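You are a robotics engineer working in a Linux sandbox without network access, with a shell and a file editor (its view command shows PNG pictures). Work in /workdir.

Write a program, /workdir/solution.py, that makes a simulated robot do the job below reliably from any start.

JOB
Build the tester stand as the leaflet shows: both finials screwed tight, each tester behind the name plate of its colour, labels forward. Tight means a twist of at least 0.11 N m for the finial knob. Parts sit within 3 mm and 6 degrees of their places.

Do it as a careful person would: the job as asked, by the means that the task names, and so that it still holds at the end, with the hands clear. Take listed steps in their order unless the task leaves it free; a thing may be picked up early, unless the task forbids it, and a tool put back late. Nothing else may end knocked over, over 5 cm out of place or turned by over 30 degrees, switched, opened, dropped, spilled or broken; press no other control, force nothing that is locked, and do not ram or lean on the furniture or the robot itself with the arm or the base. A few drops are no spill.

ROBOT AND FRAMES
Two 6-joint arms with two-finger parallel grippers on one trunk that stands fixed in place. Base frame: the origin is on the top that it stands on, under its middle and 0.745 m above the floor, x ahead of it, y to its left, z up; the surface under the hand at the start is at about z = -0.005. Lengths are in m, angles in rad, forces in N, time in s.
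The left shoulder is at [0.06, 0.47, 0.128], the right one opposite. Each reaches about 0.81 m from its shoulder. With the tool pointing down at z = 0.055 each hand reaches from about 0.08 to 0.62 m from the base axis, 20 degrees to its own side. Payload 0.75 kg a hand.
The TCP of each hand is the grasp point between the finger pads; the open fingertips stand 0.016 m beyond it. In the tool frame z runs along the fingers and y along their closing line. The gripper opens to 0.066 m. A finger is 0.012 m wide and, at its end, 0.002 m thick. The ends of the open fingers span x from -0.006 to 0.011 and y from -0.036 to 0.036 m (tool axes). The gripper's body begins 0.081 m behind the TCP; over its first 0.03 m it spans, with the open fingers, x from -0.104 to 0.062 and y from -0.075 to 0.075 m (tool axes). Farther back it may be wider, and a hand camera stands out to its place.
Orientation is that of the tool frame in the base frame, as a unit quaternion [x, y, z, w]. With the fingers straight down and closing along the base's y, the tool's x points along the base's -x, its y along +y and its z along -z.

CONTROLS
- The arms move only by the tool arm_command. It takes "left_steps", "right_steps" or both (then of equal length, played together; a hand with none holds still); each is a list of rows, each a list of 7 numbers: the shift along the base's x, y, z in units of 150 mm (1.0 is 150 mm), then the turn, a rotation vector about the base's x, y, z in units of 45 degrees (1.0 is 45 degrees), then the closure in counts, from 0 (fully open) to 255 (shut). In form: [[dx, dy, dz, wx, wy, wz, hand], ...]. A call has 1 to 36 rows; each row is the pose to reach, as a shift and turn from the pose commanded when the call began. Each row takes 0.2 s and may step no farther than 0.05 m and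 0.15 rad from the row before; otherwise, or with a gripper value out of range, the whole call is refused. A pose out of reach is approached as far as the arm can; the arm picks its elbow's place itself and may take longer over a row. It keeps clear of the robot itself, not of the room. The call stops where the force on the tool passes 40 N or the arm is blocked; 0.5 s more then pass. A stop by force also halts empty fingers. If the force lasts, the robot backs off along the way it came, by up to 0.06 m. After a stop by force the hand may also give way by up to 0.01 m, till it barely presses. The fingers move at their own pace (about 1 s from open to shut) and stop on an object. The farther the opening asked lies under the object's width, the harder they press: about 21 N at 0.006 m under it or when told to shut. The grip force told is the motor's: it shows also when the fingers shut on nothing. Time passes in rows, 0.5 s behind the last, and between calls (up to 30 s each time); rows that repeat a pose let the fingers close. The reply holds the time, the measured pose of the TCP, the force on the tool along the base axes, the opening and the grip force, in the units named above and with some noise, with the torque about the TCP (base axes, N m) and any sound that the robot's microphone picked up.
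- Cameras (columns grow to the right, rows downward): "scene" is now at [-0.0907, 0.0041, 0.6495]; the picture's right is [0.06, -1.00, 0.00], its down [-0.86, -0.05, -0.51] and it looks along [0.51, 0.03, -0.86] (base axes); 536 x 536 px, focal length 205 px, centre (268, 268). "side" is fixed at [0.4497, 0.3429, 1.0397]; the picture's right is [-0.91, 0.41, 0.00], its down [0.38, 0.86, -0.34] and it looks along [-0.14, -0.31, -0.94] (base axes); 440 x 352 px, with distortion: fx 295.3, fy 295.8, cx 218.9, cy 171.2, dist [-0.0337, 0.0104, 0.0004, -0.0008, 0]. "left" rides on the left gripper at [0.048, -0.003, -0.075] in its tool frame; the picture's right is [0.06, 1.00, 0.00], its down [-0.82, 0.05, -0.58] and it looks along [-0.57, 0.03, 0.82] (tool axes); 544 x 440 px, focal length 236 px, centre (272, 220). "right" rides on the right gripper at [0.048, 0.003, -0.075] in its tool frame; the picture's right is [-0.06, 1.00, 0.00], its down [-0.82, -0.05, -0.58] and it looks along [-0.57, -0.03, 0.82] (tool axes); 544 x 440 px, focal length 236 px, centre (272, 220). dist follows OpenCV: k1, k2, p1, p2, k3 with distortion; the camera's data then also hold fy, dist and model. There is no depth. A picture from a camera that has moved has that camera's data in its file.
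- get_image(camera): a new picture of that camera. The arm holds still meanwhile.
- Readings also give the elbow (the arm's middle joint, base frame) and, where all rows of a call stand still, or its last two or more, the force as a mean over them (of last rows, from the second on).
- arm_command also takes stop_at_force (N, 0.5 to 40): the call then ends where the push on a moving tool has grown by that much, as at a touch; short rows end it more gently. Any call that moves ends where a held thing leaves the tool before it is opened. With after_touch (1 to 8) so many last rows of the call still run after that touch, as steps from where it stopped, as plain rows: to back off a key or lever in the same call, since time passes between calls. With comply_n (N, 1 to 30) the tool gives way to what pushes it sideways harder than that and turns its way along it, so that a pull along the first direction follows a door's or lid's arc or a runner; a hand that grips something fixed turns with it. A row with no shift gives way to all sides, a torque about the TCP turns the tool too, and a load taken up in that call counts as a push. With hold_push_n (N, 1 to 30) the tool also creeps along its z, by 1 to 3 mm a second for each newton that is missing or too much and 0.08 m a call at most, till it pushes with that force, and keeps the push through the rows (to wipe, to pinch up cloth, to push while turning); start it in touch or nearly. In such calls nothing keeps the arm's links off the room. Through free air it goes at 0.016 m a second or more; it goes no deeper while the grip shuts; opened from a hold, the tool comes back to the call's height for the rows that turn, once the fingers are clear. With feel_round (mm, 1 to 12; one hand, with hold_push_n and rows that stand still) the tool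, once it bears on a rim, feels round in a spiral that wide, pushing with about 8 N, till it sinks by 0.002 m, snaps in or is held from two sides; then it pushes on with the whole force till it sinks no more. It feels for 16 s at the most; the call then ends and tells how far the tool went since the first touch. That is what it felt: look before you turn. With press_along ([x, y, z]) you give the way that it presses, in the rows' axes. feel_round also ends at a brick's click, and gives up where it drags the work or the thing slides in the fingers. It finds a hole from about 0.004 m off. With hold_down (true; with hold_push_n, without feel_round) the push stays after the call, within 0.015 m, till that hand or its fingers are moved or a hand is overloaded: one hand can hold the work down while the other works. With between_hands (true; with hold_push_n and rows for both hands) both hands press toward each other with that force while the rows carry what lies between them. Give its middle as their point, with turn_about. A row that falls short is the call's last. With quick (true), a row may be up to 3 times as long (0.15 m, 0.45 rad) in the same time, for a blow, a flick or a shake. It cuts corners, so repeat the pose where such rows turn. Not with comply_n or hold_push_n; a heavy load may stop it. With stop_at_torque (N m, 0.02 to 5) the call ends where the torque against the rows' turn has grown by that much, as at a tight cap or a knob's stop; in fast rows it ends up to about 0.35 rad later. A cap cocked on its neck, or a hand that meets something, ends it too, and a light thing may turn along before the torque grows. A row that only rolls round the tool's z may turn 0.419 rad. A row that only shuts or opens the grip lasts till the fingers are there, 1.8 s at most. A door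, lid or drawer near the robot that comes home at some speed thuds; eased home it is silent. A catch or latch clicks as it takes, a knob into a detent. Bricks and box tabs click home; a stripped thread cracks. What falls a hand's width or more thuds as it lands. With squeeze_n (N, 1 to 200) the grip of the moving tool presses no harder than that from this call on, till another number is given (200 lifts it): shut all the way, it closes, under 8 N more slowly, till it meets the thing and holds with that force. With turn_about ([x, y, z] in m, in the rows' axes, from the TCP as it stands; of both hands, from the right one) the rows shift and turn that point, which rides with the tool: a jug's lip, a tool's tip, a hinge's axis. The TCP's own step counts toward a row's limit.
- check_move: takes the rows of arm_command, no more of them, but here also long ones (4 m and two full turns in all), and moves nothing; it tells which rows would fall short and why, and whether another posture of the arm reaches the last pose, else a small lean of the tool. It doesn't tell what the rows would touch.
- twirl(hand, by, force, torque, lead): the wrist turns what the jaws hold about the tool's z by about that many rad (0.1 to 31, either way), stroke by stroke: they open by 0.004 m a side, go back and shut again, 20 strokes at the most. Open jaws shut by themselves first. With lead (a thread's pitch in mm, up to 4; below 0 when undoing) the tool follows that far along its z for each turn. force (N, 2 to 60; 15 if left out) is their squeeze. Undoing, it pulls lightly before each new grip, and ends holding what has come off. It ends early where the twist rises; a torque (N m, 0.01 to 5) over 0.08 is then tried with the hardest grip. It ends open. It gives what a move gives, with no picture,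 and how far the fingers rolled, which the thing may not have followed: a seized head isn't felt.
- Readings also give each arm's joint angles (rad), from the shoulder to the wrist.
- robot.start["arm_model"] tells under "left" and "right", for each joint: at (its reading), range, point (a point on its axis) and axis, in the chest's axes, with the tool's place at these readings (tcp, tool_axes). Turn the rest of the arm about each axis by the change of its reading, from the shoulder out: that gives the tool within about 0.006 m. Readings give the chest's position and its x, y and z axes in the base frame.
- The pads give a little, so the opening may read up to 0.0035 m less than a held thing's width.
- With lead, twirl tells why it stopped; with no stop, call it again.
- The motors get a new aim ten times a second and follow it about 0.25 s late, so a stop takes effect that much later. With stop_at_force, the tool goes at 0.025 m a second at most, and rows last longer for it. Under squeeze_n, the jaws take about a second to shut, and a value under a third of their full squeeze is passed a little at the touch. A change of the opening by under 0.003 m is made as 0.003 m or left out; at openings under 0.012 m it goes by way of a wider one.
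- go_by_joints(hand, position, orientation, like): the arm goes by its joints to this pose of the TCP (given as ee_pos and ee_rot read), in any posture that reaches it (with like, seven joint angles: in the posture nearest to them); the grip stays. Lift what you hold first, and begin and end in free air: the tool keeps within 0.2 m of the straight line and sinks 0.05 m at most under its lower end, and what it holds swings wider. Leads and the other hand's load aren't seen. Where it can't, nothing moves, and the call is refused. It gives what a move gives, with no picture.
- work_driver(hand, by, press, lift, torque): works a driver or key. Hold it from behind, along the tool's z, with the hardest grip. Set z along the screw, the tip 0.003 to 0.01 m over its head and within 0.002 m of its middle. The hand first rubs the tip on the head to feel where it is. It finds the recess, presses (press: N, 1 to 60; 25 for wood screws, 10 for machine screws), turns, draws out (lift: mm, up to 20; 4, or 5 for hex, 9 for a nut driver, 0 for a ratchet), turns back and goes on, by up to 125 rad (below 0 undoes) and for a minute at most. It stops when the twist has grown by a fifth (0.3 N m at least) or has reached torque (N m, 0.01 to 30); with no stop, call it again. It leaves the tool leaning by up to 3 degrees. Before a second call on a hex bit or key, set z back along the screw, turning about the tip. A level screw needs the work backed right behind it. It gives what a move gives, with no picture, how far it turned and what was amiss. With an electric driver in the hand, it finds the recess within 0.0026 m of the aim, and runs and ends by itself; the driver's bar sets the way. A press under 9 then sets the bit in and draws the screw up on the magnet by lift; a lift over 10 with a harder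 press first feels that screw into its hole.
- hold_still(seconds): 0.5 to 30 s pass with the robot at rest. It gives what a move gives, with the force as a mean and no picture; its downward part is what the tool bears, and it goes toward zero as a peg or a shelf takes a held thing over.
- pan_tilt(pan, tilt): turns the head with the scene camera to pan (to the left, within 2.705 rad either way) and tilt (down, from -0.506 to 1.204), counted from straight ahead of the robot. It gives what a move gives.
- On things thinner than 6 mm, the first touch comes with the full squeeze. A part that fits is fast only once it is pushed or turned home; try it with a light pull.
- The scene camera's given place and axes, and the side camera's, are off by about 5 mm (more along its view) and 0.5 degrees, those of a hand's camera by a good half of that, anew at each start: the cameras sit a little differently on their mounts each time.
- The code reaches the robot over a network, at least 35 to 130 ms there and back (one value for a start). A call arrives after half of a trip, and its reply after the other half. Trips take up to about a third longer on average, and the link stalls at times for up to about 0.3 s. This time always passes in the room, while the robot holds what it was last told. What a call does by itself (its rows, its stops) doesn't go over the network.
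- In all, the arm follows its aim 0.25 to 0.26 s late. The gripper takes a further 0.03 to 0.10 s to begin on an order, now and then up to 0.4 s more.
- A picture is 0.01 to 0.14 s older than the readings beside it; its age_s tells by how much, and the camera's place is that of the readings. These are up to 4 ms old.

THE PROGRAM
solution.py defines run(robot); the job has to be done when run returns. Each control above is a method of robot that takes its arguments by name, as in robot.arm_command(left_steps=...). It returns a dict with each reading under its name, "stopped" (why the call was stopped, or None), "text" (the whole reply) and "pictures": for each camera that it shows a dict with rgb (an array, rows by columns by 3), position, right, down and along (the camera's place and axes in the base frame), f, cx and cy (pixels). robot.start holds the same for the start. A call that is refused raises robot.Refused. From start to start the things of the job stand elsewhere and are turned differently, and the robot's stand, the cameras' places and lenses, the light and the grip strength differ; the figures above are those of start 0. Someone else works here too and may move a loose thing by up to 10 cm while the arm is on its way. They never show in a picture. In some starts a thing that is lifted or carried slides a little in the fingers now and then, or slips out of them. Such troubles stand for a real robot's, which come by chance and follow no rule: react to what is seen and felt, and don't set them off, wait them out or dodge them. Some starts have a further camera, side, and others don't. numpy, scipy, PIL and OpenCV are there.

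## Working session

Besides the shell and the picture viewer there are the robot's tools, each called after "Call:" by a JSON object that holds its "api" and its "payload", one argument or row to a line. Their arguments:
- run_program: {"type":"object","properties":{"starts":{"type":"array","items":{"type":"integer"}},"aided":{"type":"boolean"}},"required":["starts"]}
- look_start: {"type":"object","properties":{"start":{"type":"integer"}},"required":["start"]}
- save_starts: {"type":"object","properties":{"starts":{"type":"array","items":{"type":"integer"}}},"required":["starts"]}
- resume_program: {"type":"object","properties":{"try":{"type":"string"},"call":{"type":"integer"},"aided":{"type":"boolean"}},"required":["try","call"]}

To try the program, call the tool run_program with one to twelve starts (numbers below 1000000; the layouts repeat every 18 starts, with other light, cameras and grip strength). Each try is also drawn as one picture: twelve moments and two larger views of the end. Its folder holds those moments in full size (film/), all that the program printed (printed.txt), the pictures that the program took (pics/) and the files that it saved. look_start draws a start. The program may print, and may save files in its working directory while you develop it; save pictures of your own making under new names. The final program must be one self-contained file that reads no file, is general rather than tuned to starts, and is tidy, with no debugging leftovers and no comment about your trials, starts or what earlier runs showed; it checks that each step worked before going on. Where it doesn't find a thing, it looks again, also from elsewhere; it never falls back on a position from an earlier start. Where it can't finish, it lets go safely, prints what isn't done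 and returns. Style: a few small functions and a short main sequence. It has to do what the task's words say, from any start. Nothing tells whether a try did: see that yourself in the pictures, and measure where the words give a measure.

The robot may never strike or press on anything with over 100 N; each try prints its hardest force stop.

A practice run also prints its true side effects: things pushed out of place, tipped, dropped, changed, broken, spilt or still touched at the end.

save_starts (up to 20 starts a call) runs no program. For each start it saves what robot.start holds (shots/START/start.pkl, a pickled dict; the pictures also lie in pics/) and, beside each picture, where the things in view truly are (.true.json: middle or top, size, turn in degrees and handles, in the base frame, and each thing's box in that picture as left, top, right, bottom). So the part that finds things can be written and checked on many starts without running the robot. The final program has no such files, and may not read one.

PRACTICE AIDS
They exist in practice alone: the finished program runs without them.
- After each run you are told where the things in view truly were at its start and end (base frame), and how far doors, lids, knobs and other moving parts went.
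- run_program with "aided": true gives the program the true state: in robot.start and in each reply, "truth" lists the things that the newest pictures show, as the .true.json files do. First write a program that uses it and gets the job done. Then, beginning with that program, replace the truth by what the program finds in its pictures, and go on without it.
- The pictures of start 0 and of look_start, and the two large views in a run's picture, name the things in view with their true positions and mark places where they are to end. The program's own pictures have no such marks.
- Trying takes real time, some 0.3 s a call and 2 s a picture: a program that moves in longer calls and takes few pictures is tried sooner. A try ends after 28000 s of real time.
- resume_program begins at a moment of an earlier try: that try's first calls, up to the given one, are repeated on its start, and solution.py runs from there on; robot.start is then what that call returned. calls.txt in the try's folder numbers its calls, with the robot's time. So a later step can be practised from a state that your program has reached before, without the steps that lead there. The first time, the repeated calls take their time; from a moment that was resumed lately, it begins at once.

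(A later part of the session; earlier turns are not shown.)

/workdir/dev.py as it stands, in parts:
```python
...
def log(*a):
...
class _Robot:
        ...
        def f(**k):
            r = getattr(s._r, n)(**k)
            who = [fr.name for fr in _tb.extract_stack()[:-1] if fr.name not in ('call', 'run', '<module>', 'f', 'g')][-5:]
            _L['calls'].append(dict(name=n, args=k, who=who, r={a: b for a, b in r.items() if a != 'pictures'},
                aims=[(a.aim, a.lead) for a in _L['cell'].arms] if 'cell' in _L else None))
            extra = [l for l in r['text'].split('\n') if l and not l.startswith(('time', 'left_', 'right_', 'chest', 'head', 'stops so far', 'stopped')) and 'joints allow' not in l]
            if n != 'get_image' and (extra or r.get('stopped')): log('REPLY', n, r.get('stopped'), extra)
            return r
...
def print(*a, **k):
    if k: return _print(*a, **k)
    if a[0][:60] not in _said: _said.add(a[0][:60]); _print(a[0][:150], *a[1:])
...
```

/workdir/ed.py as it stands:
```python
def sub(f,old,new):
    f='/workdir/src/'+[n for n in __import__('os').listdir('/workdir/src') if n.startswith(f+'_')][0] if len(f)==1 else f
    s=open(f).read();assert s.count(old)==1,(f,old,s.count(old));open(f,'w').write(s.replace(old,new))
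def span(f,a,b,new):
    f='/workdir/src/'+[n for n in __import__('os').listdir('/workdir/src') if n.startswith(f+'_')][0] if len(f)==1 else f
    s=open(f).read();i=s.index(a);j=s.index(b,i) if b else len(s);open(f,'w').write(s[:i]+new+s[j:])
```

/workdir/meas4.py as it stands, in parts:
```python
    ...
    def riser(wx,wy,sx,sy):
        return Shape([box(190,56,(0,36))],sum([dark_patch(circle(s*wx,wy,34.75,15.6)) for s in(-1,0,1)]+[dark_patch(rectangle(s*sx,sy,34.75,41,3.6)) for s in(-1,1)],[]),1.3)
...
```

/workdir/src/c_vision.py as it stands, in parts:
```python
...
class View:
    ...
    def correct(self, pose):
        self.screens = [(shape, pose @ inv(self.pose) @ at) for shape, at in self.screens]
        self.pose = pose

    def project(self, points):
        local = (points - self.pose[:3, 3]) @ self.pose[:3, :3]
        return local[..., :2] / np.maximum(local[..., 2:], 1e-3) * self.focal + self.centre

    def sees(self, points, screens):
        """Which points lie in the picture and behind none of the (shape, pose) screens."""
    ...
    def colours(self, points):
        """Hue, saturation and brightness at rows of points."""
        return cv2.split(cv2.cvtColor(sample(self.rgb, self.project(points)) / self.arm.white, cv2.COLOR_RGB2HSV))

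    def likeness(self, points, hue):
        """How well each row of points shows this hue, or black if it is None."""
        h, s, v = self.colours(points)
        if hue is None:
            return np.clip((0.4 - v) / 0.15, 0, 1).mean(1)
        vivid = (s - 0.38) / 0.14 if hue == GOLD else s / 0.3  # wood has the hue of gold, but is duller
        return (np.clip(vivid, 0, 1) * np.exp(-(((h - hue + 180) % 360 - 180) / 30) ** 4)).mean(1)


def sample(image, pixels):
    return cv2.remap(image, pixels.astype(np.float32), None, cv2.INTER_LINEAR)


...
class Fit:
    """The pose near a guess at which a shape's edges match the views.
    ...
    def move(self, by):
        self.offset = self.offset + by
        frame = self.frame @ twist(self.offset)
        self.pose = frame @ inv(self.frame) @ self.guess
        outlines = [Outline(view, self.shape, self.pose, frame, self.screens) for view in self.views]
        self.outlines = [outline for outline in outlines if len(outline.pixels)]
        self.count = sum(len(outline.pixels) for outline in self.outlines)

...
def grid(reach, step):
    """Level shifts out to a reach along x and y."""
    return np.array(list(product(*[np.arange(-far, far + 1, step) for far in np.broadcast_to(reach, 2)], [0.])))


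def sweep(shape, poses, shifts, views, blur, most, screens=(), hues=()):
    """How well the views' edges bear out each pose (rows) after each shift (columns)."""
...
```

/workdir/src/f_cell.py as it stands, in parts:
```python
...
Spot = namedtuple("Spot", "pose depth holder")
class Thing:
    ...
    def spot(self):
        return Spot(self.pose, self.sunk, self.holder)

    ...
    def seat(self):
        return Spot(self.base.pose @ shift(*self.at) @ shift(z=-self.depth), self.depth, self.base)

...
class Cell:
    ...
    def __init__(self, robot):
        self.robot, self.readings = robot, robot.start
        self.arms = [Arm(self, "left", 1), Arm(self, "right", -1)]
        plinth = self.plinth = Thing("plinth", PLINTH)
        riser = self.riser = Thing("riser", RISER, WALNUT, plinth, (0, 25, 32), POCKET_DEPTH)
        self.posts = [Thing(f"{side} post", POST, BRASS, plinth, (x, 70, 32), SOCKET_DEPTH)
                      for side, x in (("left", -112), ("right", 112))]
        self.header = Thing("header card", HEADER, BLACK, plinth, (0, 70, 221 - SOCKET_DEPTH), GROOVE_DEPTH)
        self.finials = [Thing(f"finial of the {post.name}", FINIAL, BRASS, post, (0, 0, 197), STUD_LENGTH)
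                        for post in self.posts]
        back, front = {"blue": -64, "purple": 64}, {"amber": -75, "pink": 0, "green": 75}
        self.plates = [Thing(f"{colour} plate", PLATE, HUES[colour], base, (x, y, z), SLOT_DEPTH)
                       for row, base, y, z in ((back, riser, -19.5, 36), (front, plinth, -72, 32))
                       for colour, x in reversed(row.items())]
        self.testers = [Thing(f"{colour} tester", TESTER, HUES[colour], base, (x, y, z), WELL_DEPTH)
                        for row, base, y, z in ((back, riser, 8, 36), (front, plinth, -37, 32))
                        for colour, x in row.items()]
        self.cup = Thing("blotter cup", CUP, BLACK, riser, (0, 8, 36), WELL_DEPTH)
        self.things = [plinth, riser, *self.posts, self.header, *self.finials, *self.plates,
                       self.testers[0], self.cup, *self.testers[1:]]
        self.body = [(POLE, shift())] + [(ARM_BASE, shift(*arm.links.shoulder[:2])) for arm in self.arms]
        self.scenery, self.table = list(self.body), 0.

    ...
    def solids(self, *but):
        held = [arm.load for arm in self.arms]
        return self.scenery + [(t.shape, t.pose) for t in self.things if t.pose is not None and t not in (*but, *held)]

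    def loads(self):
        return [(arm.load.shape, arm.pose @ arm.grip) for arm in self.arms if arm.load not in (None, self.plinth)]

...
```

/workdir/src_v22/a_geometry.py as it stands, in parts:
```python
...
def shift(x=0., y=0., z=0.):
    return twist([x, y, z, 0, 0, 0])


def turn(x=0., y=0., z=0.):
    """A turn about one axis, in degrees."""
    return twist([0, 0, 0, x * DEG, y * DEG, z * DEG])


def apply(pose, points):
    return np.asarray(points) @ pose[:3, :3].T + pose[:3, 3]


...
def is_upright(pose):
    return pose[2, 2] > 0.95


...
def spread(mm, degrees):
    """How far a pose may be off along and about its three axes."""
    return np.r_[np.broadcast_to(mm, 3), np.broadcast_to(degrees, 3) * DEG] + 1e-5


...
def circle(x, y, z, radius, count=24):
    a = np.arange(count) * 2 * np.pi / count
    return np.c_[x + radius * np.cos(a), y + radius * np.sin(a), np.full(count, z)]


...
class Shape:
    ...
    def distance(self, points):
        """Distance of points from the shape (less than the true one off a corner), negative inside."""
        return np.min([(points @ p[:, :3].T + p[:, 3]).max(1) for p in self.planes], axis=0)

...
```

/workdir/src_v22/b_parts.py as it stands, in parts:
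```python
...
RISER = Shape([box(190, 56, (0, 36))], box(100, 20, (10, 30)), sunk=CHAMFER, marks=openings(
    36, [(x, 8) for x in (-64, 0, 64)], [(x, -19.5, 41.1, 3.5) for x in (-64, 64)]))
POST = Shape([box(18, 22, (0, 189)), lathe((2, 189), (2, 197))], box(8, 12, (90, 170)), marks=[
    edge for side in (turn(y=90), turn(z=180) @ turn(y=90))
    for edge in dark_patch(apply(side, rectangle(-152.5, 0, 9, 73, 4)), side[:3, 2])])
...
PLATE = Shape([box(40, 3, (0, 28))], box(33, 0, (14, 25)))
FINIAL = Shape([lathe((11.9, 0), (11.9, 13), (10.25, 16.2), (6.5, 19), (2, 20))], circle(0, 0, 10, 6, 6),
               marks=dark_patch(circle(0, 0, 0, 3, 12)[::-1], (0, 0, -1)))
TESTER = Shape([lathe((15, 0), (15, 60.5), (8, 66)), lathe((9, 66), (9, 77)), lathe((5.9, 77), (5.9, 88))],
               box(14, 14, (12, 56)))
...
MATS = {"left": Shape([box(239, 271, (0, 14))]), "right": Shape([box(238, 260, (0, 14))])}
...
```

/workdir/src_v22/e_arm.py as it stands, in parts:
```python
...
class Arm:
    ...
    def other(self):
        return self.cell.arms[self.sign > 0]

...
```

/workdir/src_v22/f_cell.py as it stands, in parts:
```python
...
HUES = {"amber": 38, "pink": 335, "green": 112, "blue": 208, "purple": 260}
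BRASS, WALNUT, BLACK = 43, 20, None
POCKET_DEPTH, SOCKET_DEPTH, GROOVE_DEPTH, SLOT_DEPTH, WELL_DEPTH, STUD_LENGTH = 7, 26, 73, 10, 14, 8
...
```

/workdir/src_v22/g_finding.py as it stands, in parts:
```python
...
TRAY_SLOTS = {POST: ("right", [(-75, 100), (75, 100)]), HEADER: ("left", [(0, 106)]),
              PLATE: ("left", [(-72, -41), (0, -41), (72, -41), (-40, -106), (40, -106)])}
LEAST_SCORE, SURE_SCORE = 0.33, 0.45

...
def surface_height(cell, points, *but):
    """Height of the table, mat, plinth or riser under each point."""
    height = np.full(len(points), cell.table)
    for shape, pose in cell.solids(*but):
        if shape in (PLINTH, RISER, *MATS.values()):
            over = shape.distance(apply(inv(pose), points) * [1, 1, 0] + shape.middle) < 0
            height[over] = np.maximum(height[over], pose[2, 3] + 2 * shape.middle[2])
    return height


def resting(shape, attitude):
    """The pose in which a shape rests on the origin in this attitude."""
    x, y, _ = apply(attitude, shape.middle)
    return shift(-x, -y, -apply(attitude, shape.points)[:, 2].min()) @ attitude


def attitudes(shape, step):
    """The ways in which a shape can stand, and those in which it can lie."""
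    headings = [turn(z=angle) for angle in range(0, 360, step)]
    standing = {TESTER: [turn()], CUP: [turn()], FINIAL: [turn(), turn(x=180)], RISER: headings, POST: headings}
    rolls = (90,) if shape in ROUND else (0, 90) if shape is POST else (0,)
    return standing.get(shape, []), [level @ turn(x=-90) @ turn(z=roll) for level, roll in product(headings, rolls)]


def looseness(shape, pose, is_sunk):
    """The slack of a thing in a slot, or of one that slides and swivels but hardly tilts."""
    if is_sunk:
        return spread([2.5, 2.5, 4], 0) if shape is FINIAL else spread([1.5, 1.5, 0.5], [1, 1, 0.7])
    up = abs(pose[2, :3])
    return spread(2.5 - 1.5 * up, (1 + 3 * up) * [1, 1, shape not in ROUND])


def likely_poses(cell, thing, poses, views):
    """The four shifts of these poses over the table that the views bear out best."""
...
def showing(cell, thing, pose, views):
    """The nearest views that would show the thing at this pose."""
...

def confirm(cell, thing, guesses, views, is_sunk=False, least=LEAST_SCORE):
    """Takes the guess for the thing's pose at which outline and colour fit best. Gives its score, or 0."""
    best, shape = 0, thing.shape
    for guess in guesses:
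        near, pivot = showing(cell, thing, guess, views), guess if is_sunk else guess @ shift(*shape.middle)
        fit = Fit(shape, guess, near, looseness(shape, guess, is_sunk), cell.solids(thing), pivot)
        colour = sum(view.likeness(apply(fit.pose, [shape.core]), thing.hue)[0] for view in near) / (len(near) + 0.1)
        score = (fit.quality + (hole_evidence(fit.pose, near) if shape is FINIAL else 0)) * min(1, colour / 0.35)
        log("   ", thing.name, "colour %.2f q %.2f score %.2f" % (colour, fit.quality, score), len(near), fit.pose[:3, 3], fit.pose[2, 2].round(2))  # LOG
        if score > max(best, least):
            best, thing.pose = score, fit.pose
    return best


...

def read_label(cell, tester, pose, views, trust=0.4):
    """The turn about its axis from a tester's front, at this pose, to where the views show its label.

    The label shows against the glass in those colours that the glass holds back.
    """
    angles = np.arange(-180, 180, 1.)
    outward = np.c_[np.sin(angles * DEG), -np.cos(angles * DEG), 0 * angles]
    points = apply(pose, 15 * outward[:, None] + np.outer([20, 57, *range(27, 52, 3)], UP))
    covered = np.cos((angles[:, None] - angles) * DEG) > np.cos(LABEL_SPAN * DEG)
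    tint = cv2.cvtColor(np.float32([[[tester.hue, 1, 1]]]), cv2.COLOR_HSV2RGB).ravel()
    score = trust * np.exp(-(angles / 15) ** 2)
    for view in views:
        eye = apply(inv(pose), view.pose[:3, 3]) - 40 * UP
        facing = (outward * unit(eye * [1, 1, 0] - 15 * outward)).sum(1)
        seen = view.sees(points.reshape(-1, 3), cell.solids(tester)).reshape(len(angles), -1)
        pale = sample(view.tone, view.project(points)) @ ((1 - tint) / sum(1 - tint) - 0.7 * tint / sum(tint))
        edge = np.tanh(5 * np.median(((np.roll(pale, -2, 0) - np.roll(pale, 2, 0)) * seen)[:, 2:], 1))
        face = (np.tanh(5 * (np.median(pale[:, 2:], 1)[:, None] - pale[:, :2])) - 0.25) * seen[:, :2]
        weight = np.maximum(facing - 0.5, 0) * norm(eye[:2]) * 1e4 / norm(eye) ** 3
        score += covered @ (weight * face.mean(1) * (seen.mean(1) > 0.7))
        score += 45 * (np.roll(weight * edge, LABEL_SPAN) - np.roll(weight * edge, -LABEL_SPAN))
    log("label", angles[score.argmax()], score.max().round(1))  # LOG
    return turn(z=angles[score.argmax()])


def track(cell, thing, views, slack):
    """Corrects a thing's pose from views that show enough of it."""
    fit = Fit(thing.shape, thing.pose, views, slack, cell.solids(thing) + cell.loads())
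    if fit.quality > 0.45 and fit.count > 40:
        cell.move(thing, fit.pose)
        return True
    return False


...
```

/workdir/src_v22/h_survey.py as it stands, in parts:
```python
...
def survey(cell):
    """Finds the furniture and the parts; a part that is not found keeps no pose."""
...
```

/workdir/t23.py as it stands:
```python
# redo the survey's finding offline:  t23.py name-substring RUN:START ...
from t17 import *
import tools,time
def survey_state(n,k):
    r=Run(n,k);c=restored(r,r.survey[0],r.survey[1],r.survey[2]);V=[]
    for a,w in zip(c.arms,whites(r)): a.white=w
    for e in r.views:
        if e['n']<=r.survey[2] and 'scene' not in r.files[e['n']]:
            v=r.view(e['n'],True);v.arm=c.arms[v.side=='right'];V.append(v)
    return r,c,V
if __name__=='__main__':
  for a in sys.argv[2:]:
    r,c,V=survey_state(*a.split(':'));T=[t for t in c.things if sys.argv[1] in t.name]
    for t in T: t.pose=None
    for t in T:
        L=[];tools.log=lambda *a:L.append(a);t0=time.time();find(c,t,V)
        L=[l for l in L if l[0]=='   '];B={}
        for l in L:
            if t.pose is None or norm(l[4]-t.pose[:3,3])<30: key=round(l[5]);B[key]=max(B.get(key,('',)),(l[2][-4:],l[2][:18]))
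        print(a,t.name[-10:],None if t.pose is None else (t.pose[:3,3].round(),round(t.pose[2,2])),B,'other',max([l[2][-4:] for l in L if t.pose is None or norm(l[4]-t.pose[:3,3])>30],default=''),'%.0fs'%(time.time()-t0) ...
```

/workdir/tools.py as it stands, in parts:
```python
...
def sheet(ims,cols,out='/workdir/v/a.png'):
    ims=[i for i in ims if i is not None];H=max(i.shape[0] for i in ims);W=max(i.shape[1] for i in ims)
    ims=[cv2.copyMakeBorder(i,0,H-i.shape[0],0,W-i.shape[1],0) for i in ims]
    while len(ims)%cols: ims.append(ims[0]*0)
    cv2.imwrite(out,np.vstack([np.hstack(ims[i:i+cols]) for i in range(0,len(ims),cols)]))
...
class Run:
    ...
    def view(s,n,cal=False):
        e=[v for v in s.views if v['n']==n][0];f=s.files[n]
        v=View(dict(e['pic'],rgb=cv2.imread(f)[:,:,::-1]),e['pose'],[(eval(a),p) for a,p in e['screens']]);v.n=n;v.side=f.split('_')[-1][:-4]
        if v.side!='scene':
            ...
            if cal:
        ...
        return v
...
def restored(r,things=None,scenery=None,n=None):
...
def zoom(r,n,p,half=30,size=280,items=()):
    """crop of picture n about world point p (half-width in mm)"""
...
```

View /workdir/v/a.png

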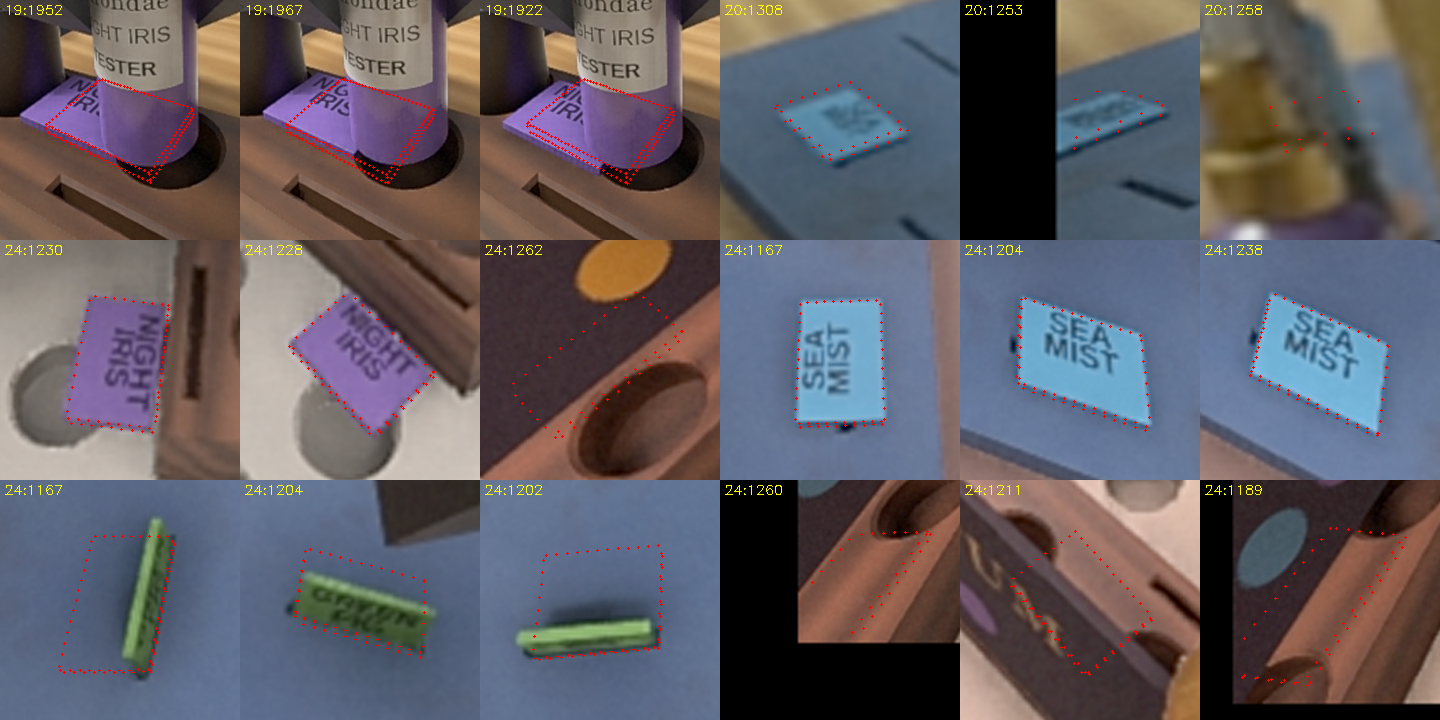

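```bash
cd /workdir && python3 - <<'E'
from ed import *
sub('c','''if hue == GOLD else s / 0.3  # wood has the hue of gold, but is duller''','''if hue in (GOLD, HUES["amber"]) else s / 0.3  # wood has these hues, but is duller''')
sub('f','FINIAL, BRASS, post','FINIAL, GOLD, post')
sub('g','RISER: headings, POST: headings}','RISER: headings,\n                POST: headings[:180 // step], PLATE: headings[:180 // step]}')
span('g','def confirm(','def read_label','''def name_evidence(pose, views):
    """How far the views bear out that a lying plate's top is lettered and its foot blank."""
    bands = apply(pose, [grid((14, 3), 1.5)[:, [0, 2, 1]] + (0, 0, z) for z in (22, 5)])
    darkness = [np.diff(sample(view.tone, view.project(bands)).mean((1, 2))) for view in views]
    return np.clip(np.mean(darkness or [0]), -0.15, 0.1) * (not is_upright(pose))


def confirm(cell, thing, guesses, views, is_sunk=False, least=LEAST_SCORE):
    """Takes the guess for the thing's pose at which outline and colour fit best. Gives its score, or 0."""
    best, shape, others = 0, thing.shape, cell.solids(thing)
    evidence = {FINIAL: hole_evidence, PLATE: name_evidence}.get(shape, lambda *_: 0)
    for guess in guesses:
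        near, pivot = showing(cell, thing, guess, views), guess if is_sunk else guess @ shift(*shape.middle)
        fit = Fit(shape, guess, near, looseness(shape, guess, is_sunk), others, pivot)
        colour = sum(view.likeness(apply(fit.pose, [shape.core]), thing.hue)[0] for view in near) / (len(near) + 0.1)
        score = (fit.quality + evidence(fit.pose, near)) * min(1, colour / 0.35)
        is_free = all(other.distance(apply(inv(at) @ fit.pose, [shape.middle])) > -3 for other, at in others)
        log("   ", thing.name, "colour %.2f q %.2f score %.2f" % (colour, fit.quality, score * is_free), len(near), fit.pose[:3, 3], fit.pose[2, 2].round(2))  # LOG
        if is_free and score > max(best, least):
            best, thing.pose = score, fit.pose
    return best


def lookalikes(cell, thing):
    """The poses that are easily mistaken for the one that a loose thing is thought to have."""
    x, y, z = apply(thing.pose, thing.shape.middle)
    if thing.shape is FINIAL:
        ways_up = product(set(surface_height(cell, circle(x, y, 0, 12), thing)), sum(attitudes(FINIAL, 20), []))
        return [shift(x, y, floor) @ resting(FINIAL, attitude) for floor, attitude in ways_up]
    reversed_pose = shift(x, y, z) @ turn(z=180) @ shift(-x, -y, -z) @ thing.pose
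    return [reversed_pose] if thing.shape is RISER or not is_upright(thing.pose) else []


def recognise(cell, thing, views, margin=0.05):
    """Confirms a thing where it is thought to be, whichever way round it is there."""
    others = [] if thing.sunk else lookalikes(cell, thing)
    score = confirm(cell, thing, [thing.pose], views, thing.sunk)
    score = confirm(cell, thing, others, views, least=max(LEAST_SCORE, score + margin)) or score
    if thing is cell.riser and thing.is_done:
        thing.pose = thing.seat.pose
    return score


def find_loose(cell, thing, views):
    """Looks all over the table for a thing that stands or lies loose."""
    score = 0
    for group in attitudes(thing.shape, 10):
        if group and score < SURE_SCORE:
            guesses = likely_poses(cell, thing, [resting(thing.shape, one) for one in group], views)
            score = confirm(cell, thing, guesses, views, least=max(score, LEAST_SCORE)) or score
    return score and recognise(cell, thing, views, margin=0)


def slots(cell, thing):
    """The slots that the trays have for things of this shape."""
    side, places = TRAY_SLOTS.get(thing.shape, ("left", []))
    return [Spot(dict(cell.scenery)[MATS[side]] @ shift(x, y, 14 - SLOT_DEPTH), SLOT_DEPTH, None) for x, y in places]


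def find(cell, thing, views):
    """Looks for a thing in the slots of its tray, in its seat and loose. Gives its score, or 0."""
    spots = slots(cell, thing) + ([thing.seat] if thing.base.pose is not None else [])
    score = confirm(cell, thing, [spot.pose for spot in spots], views, is_sunk=True)
    if score:
        _, thing.sunk, thing.holder = min(spots, key=lambda spot: norm(spot.pose - thing.pose))
    else:
        score = find_loose(cell, thing, views)
    if score and thing.shape is TESTER and is_upright(thing.pose):
        thing.pose = thing.pose @ read_label(cell, thing, thing.pose, views, trust=0)
    return score


''')
span('g','def track(',None,'''def refit(cell, thing, views, slack, frame=None):
    """A thing's pose by these views, or None if they show too little of it. A seated riser counts as plinth."""
    parts = (thing, cell.riser) if thing is cell.plinth and cell.riser.is_done else (thing,)
    shape = PLINTH_AND_RISER if len(parts) > 1 else thing.shape
    fit = Fit(shape, thing.pose, views, slack, cell.solids(*parts) + cell.loads(), frame)
    return fit.pose if fit.quality > 0.42 and fit.count > 40 else None


def track(cell, thing, views, slack):
    """Corrects a thing's pose from views that show enough of it."""
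    pose = refit(cell, thing, views, slack)
    if pose is not None:
        cell.move(thing, pose)
    return pose is not None


def align(cell, view):
    """Corrects a view's camera so that it shows the plinth where that is known to be."""
    pose = refit(cell, cell.plinth, [view], spread(2, 0.3), view.pose)
    if pose is not None:
        view.correct(cell.plinth.pose @ inv(pose) @ view.pose)
    return pose is not None
''')
E
for s in 23 26 30; do n=$(grep "STOCK lost" runs/022_start$s/log.txt | tail -1 | cut -d']' -f1); grep -F "$n]" runs/022_start$s/log.txt | grep colour | sed -E 's/ +/ /g; s/^\[[0-9]+\] //; s/colour ([0-9.]+) q [0-9.-]+ score ([0-9.]+).*/\1,\2/; s/finial of the//' | tr '\n' ';'; echo; done
(OMP_NUM_THREADS=1 python3 t23.py finial 13:1 13:14 13:4 18:0 18:1 18:3 18:5 > /tmp/a1 &  OMP_NUM_THREADS=1 python3 t23.py finial 22:19 22:20 22:22 22:23 22:24 22:26 22:28 22:30 > /tmp/a2; wait); cat /tmp/a1 /tmp/a2 | sed -E "s/array|colour|'|\(|\)//g; s/ +/ /g; s/, [0-9.]+ q [0-9.]+//g"
```

```text
riser 0.45,0.59;left post 0.88,0.65;right post 0.93,0.62;header card 0.94,0.81; left post 0.93,0.45; right post 0.86,0.55;purple plate 0.98,0.58;blue plate 0.92,0.63;green plate 0.63,0.61;pink plate 0.95,0.60;amber plate 0.98,0.66;blue tester 0.65,0.43;blotter cup 0.98,0.44;purple tester 0.63,0.40;amber tester 0.84,0.50;pink tester 0.61,0.45;green tester 0.41,0.45;
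left post 0.93,0.68;right post 0.93,0.71;header card 0.76,0.78; left post 0.75,0.51; right post 0.87,0.61;purple plate 0.98,0.53;blue plate 0.98,0.61;green plate 0.77,0.58;pink plate 0.84,0.54;amber plate 0.98,0.64;blue tester 0.65,0.37;blotter cup 0.98,0.46;purple tester 0.62,0.36;amber tester 0.80,0.41;pink tester 0.55,0.39;green tester 0.48,0.45;
riser 0.54,0.57;left post 0.78,0.70;right post 0.95,0.64;header card 0.78,0.77; left post 0.84,0.46; right post 0.85,0.58;purple plate 0.85,0.48;blue plate 0.94,0.53;green plate 0.73,0.53;pink plate 0.86,0.47;amber plate 0.90,0.50;blue tester 0.52,0.50;blotter cup 0.95,0.42;purple tester 0.58,0.42;amber tester 0.88,0.45;pink tester 0.66,0.47;green tester 0.55,0.41;
13:1 left post [ 174., -265., 9.], -1 {-1: 0.86, 1: 0.65, 0: 0.40} other 0.58 8s
13:1 right post [ 200., -452., 3.], 1 {1: 0.58, -1: 0.36, 0: 0.47} other 0.32 8s
13:14 left post [ 257., -178., 5.], 1 {1: 0.78, -1: 0.55, 0: 0.48} other 0.72 7s
13:14 right post [ 300., -375., 6.], 1 {1: 0.72, -1: 0.48, 0: 0.46} other 0.52 7s
13:4 left post [ 290., -141., 7.], 1 {1: 0.79, -1: 0.55, 0: 0.52} other 0.49 8s
13:4 right post [369., 349., 43.], 1 {1: 0.49, -1: 0.22, 0: 0.36} other 0.44 7s
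18:0 left post [ 380., -286., 8.], 1 {1: 0.67, -1: 0.43, 0: 0.49} other 0.63 7s
18:0 right post [ 172., -269., 10.], 1 {1: 0.63, -1: 0.42, 0: 0.45} other 0.51 8s
18:1 left post [ 174., -265., 9.], -1 {-1: 0.87, 1: 0.66, 0: 0.42} other 0.56 7s
18:1 right post [ 200., -451., 4.], 1 {1: 0.56, -1: 0.37, 0: 0.43} other 0.28 8s
18:3 left post [ 244., -121., 4.], 1 {1: 0.70, -1: 0.49, 0: 0.44} other 0.65 7s
18:3 right post [ 258., -334., 3.], 1 {1: 0.65, -1: 0.45, 0: 0.46} other 0.43 7s
18:5 left post [ 296., -149., 17.], -1 {-1: 0.92, 1: 0.72, 0: 0.50} other 0.70 8s
18:5 right post [ 266., -408., 12.], 1 {1: 0.70, -1: 0.46, 0: 0.48} other 0.48 7s
22:19 left post [ 174., -265., 10.], -1 {-1: 0.79, 1: 0.64, 0: 0.42} other 0.56 8s
22:19 right post [ 200., -452., 5.], 1 {1: 0.58, -1: 0.39, 0: 0.45} other 0.26 8s
22:20 left post [ 217., -263., 11.], 1 {1: 0.75, -1: 0.53, 0: 0.53} other 0.46 7s
22:20 right post [396., 349., 46.], 1 {1: 0.49, -1: 0.12, 0: 0.27} other 0.47 7s
22:22 left post [ 290., -140., 14.], 1 {1: 0.77, -1: 0.57, 0: 0.52} other 0.47 8s
22:22 right post [367., 351., 52.], 1 {1: 0.47, -1: 0.18, 0: 0.33} other 0.39 8s
22:23 left post [ 297., -148., 14.], -1 {-1: 0.90, 1: 0.69, 0: 0.47} other 0.67 8s
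22:23 right post [ 267., -407., 8.], 1 {1: 0.67, -1: 0.42, 0: 0.44} other 0.56 7s
22:24 left post [ 237., -355., 5.], 1 {1: 0.74, -1: 0.49, 0: 0.51} other 0.73 7s
22:24 right post [ 284., -374., 6.], 1 {1: 0.74, -1: 0.51, 0: 0.50} other 0.21 7s
22:26 left post [ 272., -359., 3.], 1 {1: 0.76, -1: 0.53, 0: 0.51} other 0.63 8s
22:26 right post [ 453., -259., 1.], 1 {1: 0.63, -1: 0.48, 0: 0.54} other 0.46 8s
22:28 left post [ 362., -152., 19.], -1 {-1: 0.86, 1: 0.60, 0: 0.39} other 0.70 8s
22:28 right post [ 224., -290., 13.], 1 {1: 0.69, -1: 0.47, 0: 0.53} other 0.18 8s
22:30 left post [ 245., -316., 9.], 1 {1: 0.70, -1: 0.49, 0: 0.48} other 0.51 7s
22:30 right post [ 228., -430., 13.], 1 {1: 0.52, -1: 0.33, 0: 0.30} other 0.24 7s
```

```bash
cd /workdir && grep "finial of the right post colour" runs/022_start20/log.txt | grep -E "^\[6[23]" | sort -k12 | tail -2 | sed -E 's/ +/ /g'; cat > t25.py <<'E'
from t23 import *
ims=[]
for a,p,w in (('22:22',(359.6,-341.6,14.4),(367,351,52)),('13:4',(359.6,-342,7),(369,349,43))):
    r,c,V=survey_state(*a.split(':'));t=c.finials[1];t.pose=None
    P=shift(*p);vs=[v for v in V if v.sees(apply(P,[FINIAL.middle]),[])[0]]
    print([(v.n,int(v.sees(apply(P,[FINIAL.middle]),c.solids(t))[0]),round(v.sees(apply(P,FINIAL.core),c.solids(t)).mean(),1),int(norm(v.pose[:3,3]-p))) for v in vs])
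    print(confirm(c,t,[P],V));t.pose=None
    for q in (p,w):
        print(sweep(FINIAL,[shift()],grid(48,3)+q,V,0.7,40,c.solids(t),[t.hue])[0][[544]], [[x[0].round(2) for x in v.colours(apply(shift(*q),[FINIAL.core]))] for v in showing(c,t,shift(*q),V)[:1]])
    if a=='22:22': ims+=[zoom(r,v.n,apply(P,(0,0,10)),60,200,[(FINIAL,P)]) for v in vs]
sheet(ims[:14],7)
E
python3 t25.py | sed -E 's/np.float64|array|, dtype=float32//g'
```

```text
[624] finial of the right post colour 0.96 q 0.54 score 0.73 3 [ 131.47 -167.96 7.36] 0.02
[624] finial of the right post colour 0.97 q 0.54 score 0.73 3 [ 131.53 -167.52 7.42] 0.01
[(8, 1, (1.0), 623), (10, 1, (1.0), 568), (14, 1, (1.0), 614), (17, 0, (0.0), 578), (23, 1, (1.0), 779), (42, 1, (1.0), 384), (44, 1, (1.0), 338), (46, 1, (1.0), 334), (48, 1, (1.0), 334), (50, 1, (1.0), 332), (52, 1, (1.0), 420)]
0.6055770516395569
[0.58] [[([41.18, 40.23, 53.09, 41.59, 42.42, 40.99]), ([0.64, 0.65, 0.22, 0.61, 0.5 , 0.61]), ([0.59, 0.57, 0.97, 0.67, 0.87, 0.65])]]
[0.21] [[([17.56, 19.38, 18.98, 20.17, 23.89, 19.58]), ([0.38, 0.41, 0.4 , 0.46, 0.42, 0.43]), ([0.24, 0.31, 0.25, 0.27, 0.22, 0.28])]]
[(8, 1, (1.0), 618), (10, 1, (0.7), 561), (14, 1, (1.0), 609), (17, 0, (0.0), 582), (23, 1, (1.0), 777), (40, 1, (1.0), 396), (42, 1, (1.0), 343), (44, 1, (1.0), 333), (46, 1, (1.0), 340), (48, 1, (1.0), 335), (50, 1, (1.0), 422)]
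0.6404421925544739
[0.6] [[([44.17, 42.83, 64.99, 45.34, 44.36, 42.98]), ([0.61, 0.61, 0.18, 0.6 , 0.53, 0.6 ]), ([0.53, 0.54, 1.07, 0.65, 0.74, 0.54])]]
[0.25] [[([21.29, 24.4 , 24.17, 27.31, 18.98, 23.03]), ([0.41, 0.42, 0.41, 0.43, 0.38, 0.46]), ([0.26, 0.32, 0.27, 0.29, 0.25, 0.28])]]
```

View /workdir/v/a.png

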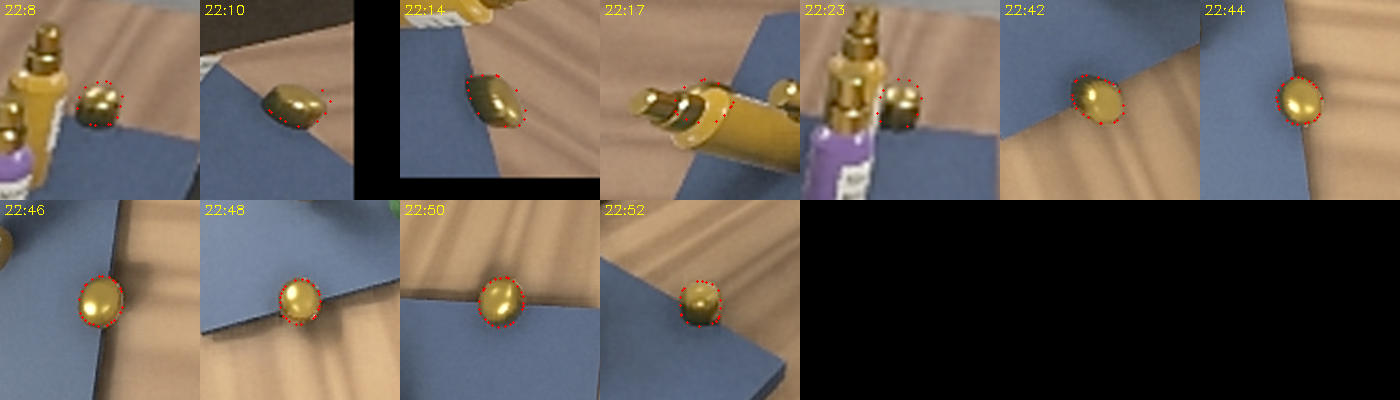

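```bash
cd /workdir && python3 - <<'E'
from ed import *
sub('g','* [1, 1, 0] + shape.middle) < 0','* [1, 1, 0] + shape.middle) < 6')
sub('g','"""Height of the table, mat, plinth or riser under each point."""','"""Height of the table, mat, plinth or riser that would bear a thing at each point."""')
span('c','        vivid = (s','\n\ndef sample','''        is_warm = hue in (GOLD, HUES["amber"])  # wood comes close to these hues, but is duller
        vivid, width = ((s - 0.38) / 0.14, 16) if is_warm else (s / 0.3, 30)
        return (np.clip(vivid, 0, 1) * np.exp(-(((h - hue + 180) % 360 - 180) / width) ** 4)).mean(1)
''')
sub('g','LEAST_SCORE, SURE_SCORE = 0.33, 0.45','LEAST_SCORE, SURE_SCORE = 0.33, 0.5')
E
sed -i 's/for l in L:$/for l in L:/' t23.py
(OMP_NUM_THREADS=1 python3 t23.py finial 13:4 22:22 22:19 22:26 > /tmp/a1 &  OMP_NUM_THREADS=1 python3 t23.py finial 22:20 22:23 22:30 > /tmp/a2; OMP_NUM_THREADS=1 python3 t23.py amber 13:4 22:19 22:20 22:22 22:24 22:28 >> /tmp/a2; wait); cat /tmp/a1 /tmp/a2 | sed -E "s/array|colour|'|\(|\)//g; s/ +/ /g; s/ q [0-9.]+//g"
```

```text
13:4 left post [ 290., -141., 7.], 1 {1: 0.79, 0.77, -1: 0.55, 0.82, 0: 0.52, 0.74} other 0.64 7s
13:4 right post [ 360., -342., 7.], 1 {1: 0.64, 0.82, -1: 0.44, 0.88, 0: 0.44, 0.66} other 0.00 8s
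22:22 left post [ 290., -140., 14.], 1 {1: 0.77, 0.78, -1: 0.57, 0.85, 0: 0.52, 0.85} other 0.61 7s
22:22 right post [ 360., -342., 14.], 1 {1: 0.61, 0.84, -1: 0.43, 0.89, 0: 0.44, 0.68} other 0.12 8s
22:19 left post [ 174., -265., 10.], -1 {-1: 0.79, 0.86, 1: 0.64, 0.93, 0: 0.41, 0.93} other 0.56 7s
22:19 right post [ 200., -452., 5.], 1 {1: 0.58, 0.90, -1: 0.39, 0.95, 0: 0.44, 0.96} other 0.26 7s
22:26 left post [ 272., -359., 3.], 1 {1: 0.76, 0.84, -1: 0.53, 0.86, 0: 0.51, 0.69} other 0.63 7s
22:26 right post [ 453., -259., 1.], 1 {1: 0.63, 0.77, -1: 0.48, 0.81, 0: 0.54, 0.70} other 0.47 8s
22:20 left post [ 217., -263., 11.], 1 {1: 0.75, 0.79, -1: 0.53, 0.91, 0: 0.53, 0.89} other 0.44 7s
22:20 right post [ 131., -168., 8.], 0 {1: 0.44, 0.83, 0: 0.45, 0.91, -1: 0.26, 0.90} other 0.39 40s
22:23 left post [ 297., -148., 14.], -1 {-1: 0.90, 0.95, 1: 0.69, 0.97, 0: 0.47, 0.85} other 0.67 9s
22:23 right post [ 267., -407., 8.], 1 {1: 0.67, 0.90, -1: 0.42, 0.94, 0: 0.44, 0.86} other 0.30 8s
22:30 left post [ 245., -316., 10.], 1 {1: 0.71, 0.76, -1: 0.49, 0.77, 0: 0.48, 0.79} other 0.52 7s
22:30 right post [ 228., -430., 12.], 1 {1: 0.52, 0.72, -1: 0.33, 0.71, 0: 0.31, 0.73} other 0.18 7s
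13:4 mber plate [295., 275., -3.], 1 {1: 0.71, 0.66} other 0.00 0s
13:4 ber tester [ 375., -259., 8.], 1 {1: 0.64, 0.61} other 0.00 4s
22:19 mber plate [295., 110., -5.], 1 {1: 0.70, 0.79} other 0.00 0s
22:19 ber tester [ 299., -413., 5.], 1 {1: 0.66, 0.53} other 0.13 4s
22:20 mber plate [321., 215., 1.], 1 {1: 0.67, 0.91} other 0.00 0s
22:20 ber tester [ 276., -330., 11.], 1 {1: 0.63, 0.58} other 0.23 4s
22:22 mber plate [295., 276., 4.], 1 {1: 0.73, 0.74} other 0.00 0s
22:22 ber tester [ 375., -259., 14.], 1 {1: 0.66, 0.66} other 0.00 4s
22:24 mber plate [311., 187., -4.], 1 {1: 0.69, 0.76} other 0.00 0s
22:24 ber tester [ 290., -323., 5.], 1 {1: 0.63, 0.67} other 0.00 4s
22:28 mber plate [292., 189., 4.], 1 {1: 0.72, 0.69} other 0.00 0s
22:28 ber tester [ 310., -353., 14.], 1 {1: 0.66, 0.64} other 0.13 4s
```

```bash
cd /workdir && python3 - <<'E'
from ed import *
sub('g','''    score = confirm(cell, thing, [thing.pose], views, thing.sunk)
''','''    score = confirm(cell, thing, [thing.pose], views, thing.sunk, LEAST_SCORE * (0.8 if thing.sunk else 1))
''')
E
cat > t30.py <<'E'
from t23 import *
def state_at(r,n):
    m,name,T=[s for s in r.states if s[0]<n][-1]
    c=restored(r,r.survey[0],r.survey[1],n)
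    for a,w in zip(c.arms,r.whites): a.white=w
    for t,(p,s,h,tight) in zip(c.things,T): t.pose,t.sunk,t.holder,t.is_tight=p,s,None if h is None else c.things[h],tight
    return c,[t for t in c.things if t.name==name][0]
def armview(r,c,n):
    v=r.view(n);v.arm=c.arms[v.side=='right'];return v
if __name__=='__main__':
  for k in sys.argv[2:]:
    r=Run(sys.argv[1],k)
    for n,call in enumerate(r.calls,1):
        if call['name']=='get_image' and 'check_resting' in call['who'] and r.states[0][0]<n:
            c,t=state_at(r,n);fs=[f for f in r.fits if f['n']==n and f['who']=='confirm']
            if not fs or len(fs[0]['views'])!=1 or fs[0]['slack'][2]<.6 or fs[0]['slack'][2]>3.9: continue
            t.pose,t.sunk,t.holder=fs[0]['guess'],0,None
            if not lookalikes(c,t): continue
            L=[];tools.log=lambda *a:L.append(a);p0=t.pose;s=recognise(c,t,[armview(r,c,n)])
            others=[float(l[2][-4:]) for l,g in zip(L[1:],lookalikes(c,t)) if g[:3,2]@p0[:3,2]<.5 or t.shape is RISER]
            print(k,n,t.name[:6],round(p0[2,2]),L[0][2],'rival',max(others,default=0),'CHANGED' if t.pose[:3,2]@p0[:3,2]<.9 else '')
E
OMP_NUM_THREADS=1 python3 t30.py 22 19 20 22 23 24 26 28 30 | sed 's/colour //; s/ q [0-9.]*//; s/score //' | paste - - 
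```

```text
19 84 finial -1 0.90 0.81 rival 0.52 	19 107 finial 0 0.60 0.86 rival 0.67 
19 112 finial 0 0.83 0.47 rival 0.43 	19 134 finial 1 0.90 0.54 rival 0.37 
19 139 finial 1 0.75 0.60 rival 0.4 	19 162 finial 1 0.75 0.73 rival 0.56 
19 166 riser 1 0.88 0.84 rival 0.44 	19 340 finial 1 0.77 0.62 rival 0.43 
19 467 finial 1 0.75 0.64 rival 0.41 	19 518 finial 1 0.60 0.65 rival 0.44 
20 82 finial 1 0.76 0.74 rival 0.47 	20 103 finial 1 0.68 0.70 rival 0.37 
20 107 finial 1 0.01 0.01 rival 0.11 	20 154 finial 1 0.05 0.06 rival 0.13 
20 199 finial 1 0.03 0.05 rival 0.07 	20 245 finial 1 0.05 0.07 rival 0.08 
20 290 finial 1 0.02 0.03 rival 0.09 	20 301 riser 1 0.81 0.85 rival 0.41 
20 457 finial 1 0.91 0.67 rival 0.43 	20 582 finial 1 0.00-0.00 -0.00 rival 0.0 
20 626 finial 0 0.91 0.48 rival 0.49 	20 648 finial 0 0.91 0.42 rival 0.42 
20 650 finial 0 0.90 0.45 rival 0.5 CHANGED	20 673 finial 1 0.91 0.55 rival 0.34 
20 675 finial 1 0.91 0.48 rival 0.34 	22 122 finial 1 0.76 0.69 rival 0.51 
22 145 finial 1 0.76 0.62 rival 0.59 	22 147 finial -1 0.91 0.46 rival 0.69 CHANGED
22 173 finial 0 0.90 0.38 rival 0.54 CHANGED	22 176 finial 0 0.83 0.52 rival 0.82 CHANGED
22 202 finial 1 0.11 0.20 rival 0.66 CHANGED	22 205 riser 1 0.90 0.84 rival 0.44 
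22 355 finial 1 0.85 0.58 rival 0.4 	22 495 finial 1 0.32 0.61 rival 0.91 CHANGED
22 1048 blotte 0 0.60 0.57 rival 0.09 	22 1072 blotte 0 0.91 0.72 rival 0.0 
22 1075 blotte 0 0.91 0.64 rival 0.0 	23 81 finial -1 0.86 0.85 rival 0.6 
23 101 finial 0 0.68 0.83 rival 0.48 	23 104 finial 0 0.70 0.42 rival 0.36 
23 126 finial 1 0.76 0.60 rival 0.38 	23 130 riser 1 0.91 0.86 rival 0.44 
23 339 finial 1 0.86 0.65 rival 0.6 	23 469 finial 1 0.76 0.68 rival 0.5 
23 967 blotte 0 0.45 0.62 rival 0.39 	23 990 blotte 0 0.91 0.69 rival 0.0 
23 993 blotte 0 0.91 0.63 rival 0.26 	24 135 riser 1 0.72 0.82 rival 0.42 
24 323 finial 1 0.74 0.65 rival 0.48 	24 449 finial 1 0.75 0.65 rival 0.49 
26 82 finial 1 0.76 0.73 rival 0.45 	26 103 finial 1 0.72 0.71 rival 0.41 
26 107 riser 1 0.90 0.84 rival 0.43 	26 278 finial 1 0.58 0.65 rival 0.42 
26 400 finial 1 0.75 0.68 rival 0.64 	26 780 blotte 0 0.91 0.65 rival 0.26 
26 803 blotte 0 0.91 0.68 rival 0.08 	26 806 blotte 0 0.49 0.58 rival 0.34 
26 993 blotte 0 0.45 0.60 rival 0.2 	28 243 riser 1 0.82 0.83 rival 0.43 
28 586 finial -1 0.91 0.80 rival 0.53 	28 609 finial 0 0.77 0.78 rival 0.53 
28 612 finial 0 0.85 0.41 rival 0.44 	28 634 finial 1 0.76 0.52 rival 0.3 
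28 638 finial 1 0.61 0.53 rival 0.32 	28 761 finial 1 0.76 0.55 rival 0.37 
30 258 finial 1 0.76 0.64 rival 0.44 	30 278 finial 1 0.76 0.70 rival 0.46 
30 282 riser 1 0.91 0.85 rival 0.4 	30 464 finial 1 0.76 0.60 rival 0.41 
30 589 finial 1 0.78 0.68 rival 0.47 	30 991 blotte 0 0.91 0.63 rival 0.08 
30 1015 blotte 0 0.66 0.72 rival 0.08 	30 1017 blotte 0 0.91 0.65 rival 0.0 
```

```bash
cd /workdir && for w in riser post header plate tester cup; do echo -n "$w: "; grep -h " down .*$w" runs/022_*/log.txt | grep -v finial | sed -E 's/.*aside ([0-9.]+) above ([-0-9.]+).*/\2/' | sort -n | awk '{printf "%.0f ", $1}' | tr ' ' '\n' | sed 's/^-0$/0/' | uniq -c | awk '{printf "%s×%s ", $2,$1}'; echo; done; for w in riser post header plate tester cup; do echo -n "$w aside: "; grep -h " down .*$w" runs/022_*/log.txt | grep -v finial | sed -E 's/.*aside ([0-9.]+) above ([-0-9.]+).*/\1 \2/' | awk '$2<4{print $1}' | sort -n | awk '{printf "%.0f\n", $1}' | uniq -c | awk '{printf "%s×%s ", $2,$1}'; echo; done
```

```text
riser: 0×3 1×5 5×1 8×1 
post: 0×3 1×11 2×2 3×1 8×1 24×8 25×1 26×1 27×1 29×2 30×1 
header: -1×2 0×3 1×2 2×1 
plate: -16×2 -15×1 -13×1 -10×1 -9×1 -2×3 -1×3 0×19 1×11 2×8 3×1 4×1 6×3 9×6 10×4 11×1 
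tester: -2×13 -1×11 0×6 1×2 2×2 6×1 7×1 9×1 11×2 12×2 13×4 15×1 16×7 17×6 18×9 19×11 
cup: -2×1 -1×7 0×5 1×1 3×1 14×3 15×1 16×3 
riser aside: 0×5 1×3 
post aside: 0×5 1×8 2×3 3×1 
header aside: 0×1 1×2 2×5 
plate aside: 0×11 1×21 2×14 4×1 6×2 10×2 12×1 
tester aside: 0×7 1×15 2×7 3×1 4×3 5×1 
cup aside: 0×1 1×4 2×5 3×1 4×2 6×1 8×1 
```

```bash
cd /workdir && cat > t26.py <<'E'
# things that moved while no hand was near (aided runs)
from tools import *
for k in sys.argv[2:]:
    r=Run(sys.argv[1],k); last=None
    for n,c in enumerate(r.calls,1):
        T=c['r'].get('truth')
        if not T or 'left_ee_pos' not in c['r']: last=T;continue
        H=[np.array(c['r'][s+'_ee_pos'])*1000 for s in('left','right')]
        if last and len(last)==len(T):
            out=[]
            for a,b in zip(last,T):
                p,q=np.array(a['centre'])*1000,np.array(b['centre'])*1000
                if a['name']==b['name'] and (norm(p-q)>3.5 or abs(a['tilt']-b['tilt'])>15) and (min(norm(q-h) for h in H)>(75 if 'post' in a['name'] or 'header' in a['name'] else 40) or 'grasp' in c['who']) and 'draw_near' not in c['who']: out.append(f"{a['name'][-7:]}{(q-p).round().astype(int).tolist()}")
            if out: print(k,n,c['who'][-4:-2],*out[:4])
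        last=T
E
python3 t26.py 22 19 20 23 24 26 28 30 | cut -c1-150 | head -40
```

```text
19 363 ['start_thread', 'slide'] ay post[0, -1, 6] er card[0, -2, 3]
19 367 ['start_thread', 'slide'] ay post[2, 0, -3]
19 541 ['start_thread', 'slide'] ay post[0, 0, 10] er card[0, 1, 4]
19 547 ['start_thread', 'slide'] ay post[3, 1, -7] er card[3, 0, -3]
19 1307 ['transfer', 'slide'] tester[1, 2, 33]
19 1424 ['insert', 'travel'] tester[163, -166, 254]
19 1425 ['insert', 'travel'] tester[-74, -8, -301]
19 1427 ['approach', 'slide'] tester[9, -5, -3]
19 1428 ['approach', 'slide'] tester[-1, 1, -15]
19 1432 ['sink', 'slide'] tester[3, 2, 0]
19 1483 ['insert', 'travel'] tester[-103, 180, 34]
19 1488 ['approach', 'slide'] tester[2, -3, -9]
19 1489 ['approach', 'slide'] tester[-1, -1, -6]
19 1490 ['approach', 'slide'] tester[1, 2, -3]
19 1499 ['insert', 'slide'] tester[0, -4, 21]
19 1502 ['approach', 'slide'] tester[-3, 5, -6]
19 1503 ['approach', 'slide'] tester[2, 0, -5]
19 1504 ['approach', 'slide'] tester[0, -1, -7]
19 1511 ['insert', 'slide'] tester[0, 1, 22]
19 1514 ['approach', 'slide'] tester[-1, -1, -6]
19 1515 ['approach', 'slide'] tester[0, 0, -8]
19 1516 ['approach', 'slide'] tester[2, -2, -5]
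19 1526 ['insert', 'slide'] tester[-1, 3, 22]
19 1529 ['approach', 'slide'] tester[-3, -6, -4]
19 1530 ['approach', 'slide'] tester[-1, -1, -10]
19 1531 ['approach', 'slide'] tester[0, 0, -5]
19 1659 ['insert', 'travel'] tester[-102, 176, 38]
19 1665 ['approach', 'slide'] tester[-2, 0, -4]
19 1666 ['approach', 'slide'] tester[-1, -1, -10]
19 1674 ['insert', 'slide'] tester[1, 0, 23]
19 1677 ['approach', 'slide'] tester[-4, 0, -7]
19 1678 ['approach', 'slide'] tester[1, 0, -8]
19 1679 ['approach', 'slide'] tester[1, 1, -4]
19 1685 ['insert', 'slide'] tester[0, 0, 25]
19 1688 ['approach', 'slide'] tester[2, 0, -9]
19 1689 ['approach', 'slide'] tester[0, -1, -7]
19 1690 ['approach', 'slide'] tester[1, 0, -6]
19 1691 ['approach', 'slide'] tester[-2, 1, -3]
19 1697 ['insert', 'slide'] tester[-1, 1, 24]
19 1700 ['approach', 'slide'] tester[-2, -1, -5]
```

```bash
cd /workdir && python3 t26.py 22 20 23 24 26 28 30 | grep -v -E "\] (tester|ter cup|ay post)\[[^]]*\]$" | cut -c1-150 | head -20; python3 t26.py 22 19 20 22 23 24 26 28 30 | grep "'grasp'" | cut -c1-150 | head
```

```text
24 475 ['start_thread', 'slide'] ay post[-2, -4, 7] er card[-1, -3, 4]
24 501 ['start_thread', 'slide'] ay post[0, 1, 8] er card[0, 1, 4]
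24 507 ['start_thread', 'slide'] ay post[-2, -3, 9] er card[-1, -3, 4]
24 523 ['start_thread', 'slide'] ay post[-1, -3, 7] er card[-1, -3, 4]
24 539 ['start_thread', 'slide'] ay post[-1, -3, 9] er card[0, -3, 5]
24 542 ['approach', 'slide'] ay post[-1, -1, -8] er card[-2, -1, -4]
24 554 ['start_thread', 'slide'] ay post[-2, -4, 9] er card[-1, -3, 5]
24 569 ['start_thread', 'slide'] ay post[-3, -3, 8] er card[-1, -3, 4]
24 727 ['approach', 'slide'] ay post[-1, -4, 0] er card[-2, -5, 0]
24 741 ['transfer', 'let_go'] e plate[10, 16, -32]
24 742 ['let_go', 'slide']  plinth[-5, -3, 0] riser[-4, -4, 0] ay post[-2, -7, -1] er card[3, -1, -2]
24 1030 ['bring', 'grasp'] e plate[1, -26, 0] e plate[1, -27, 0] e plate[-1, -26, 0] e plate[0, -27, 0]
24 1030 ['bring', 'grasp'] e plate[1, -26, 0] e plate[1, -27, 0] e plate[-1, -26, 0] e plate[0, -27, 0]
```

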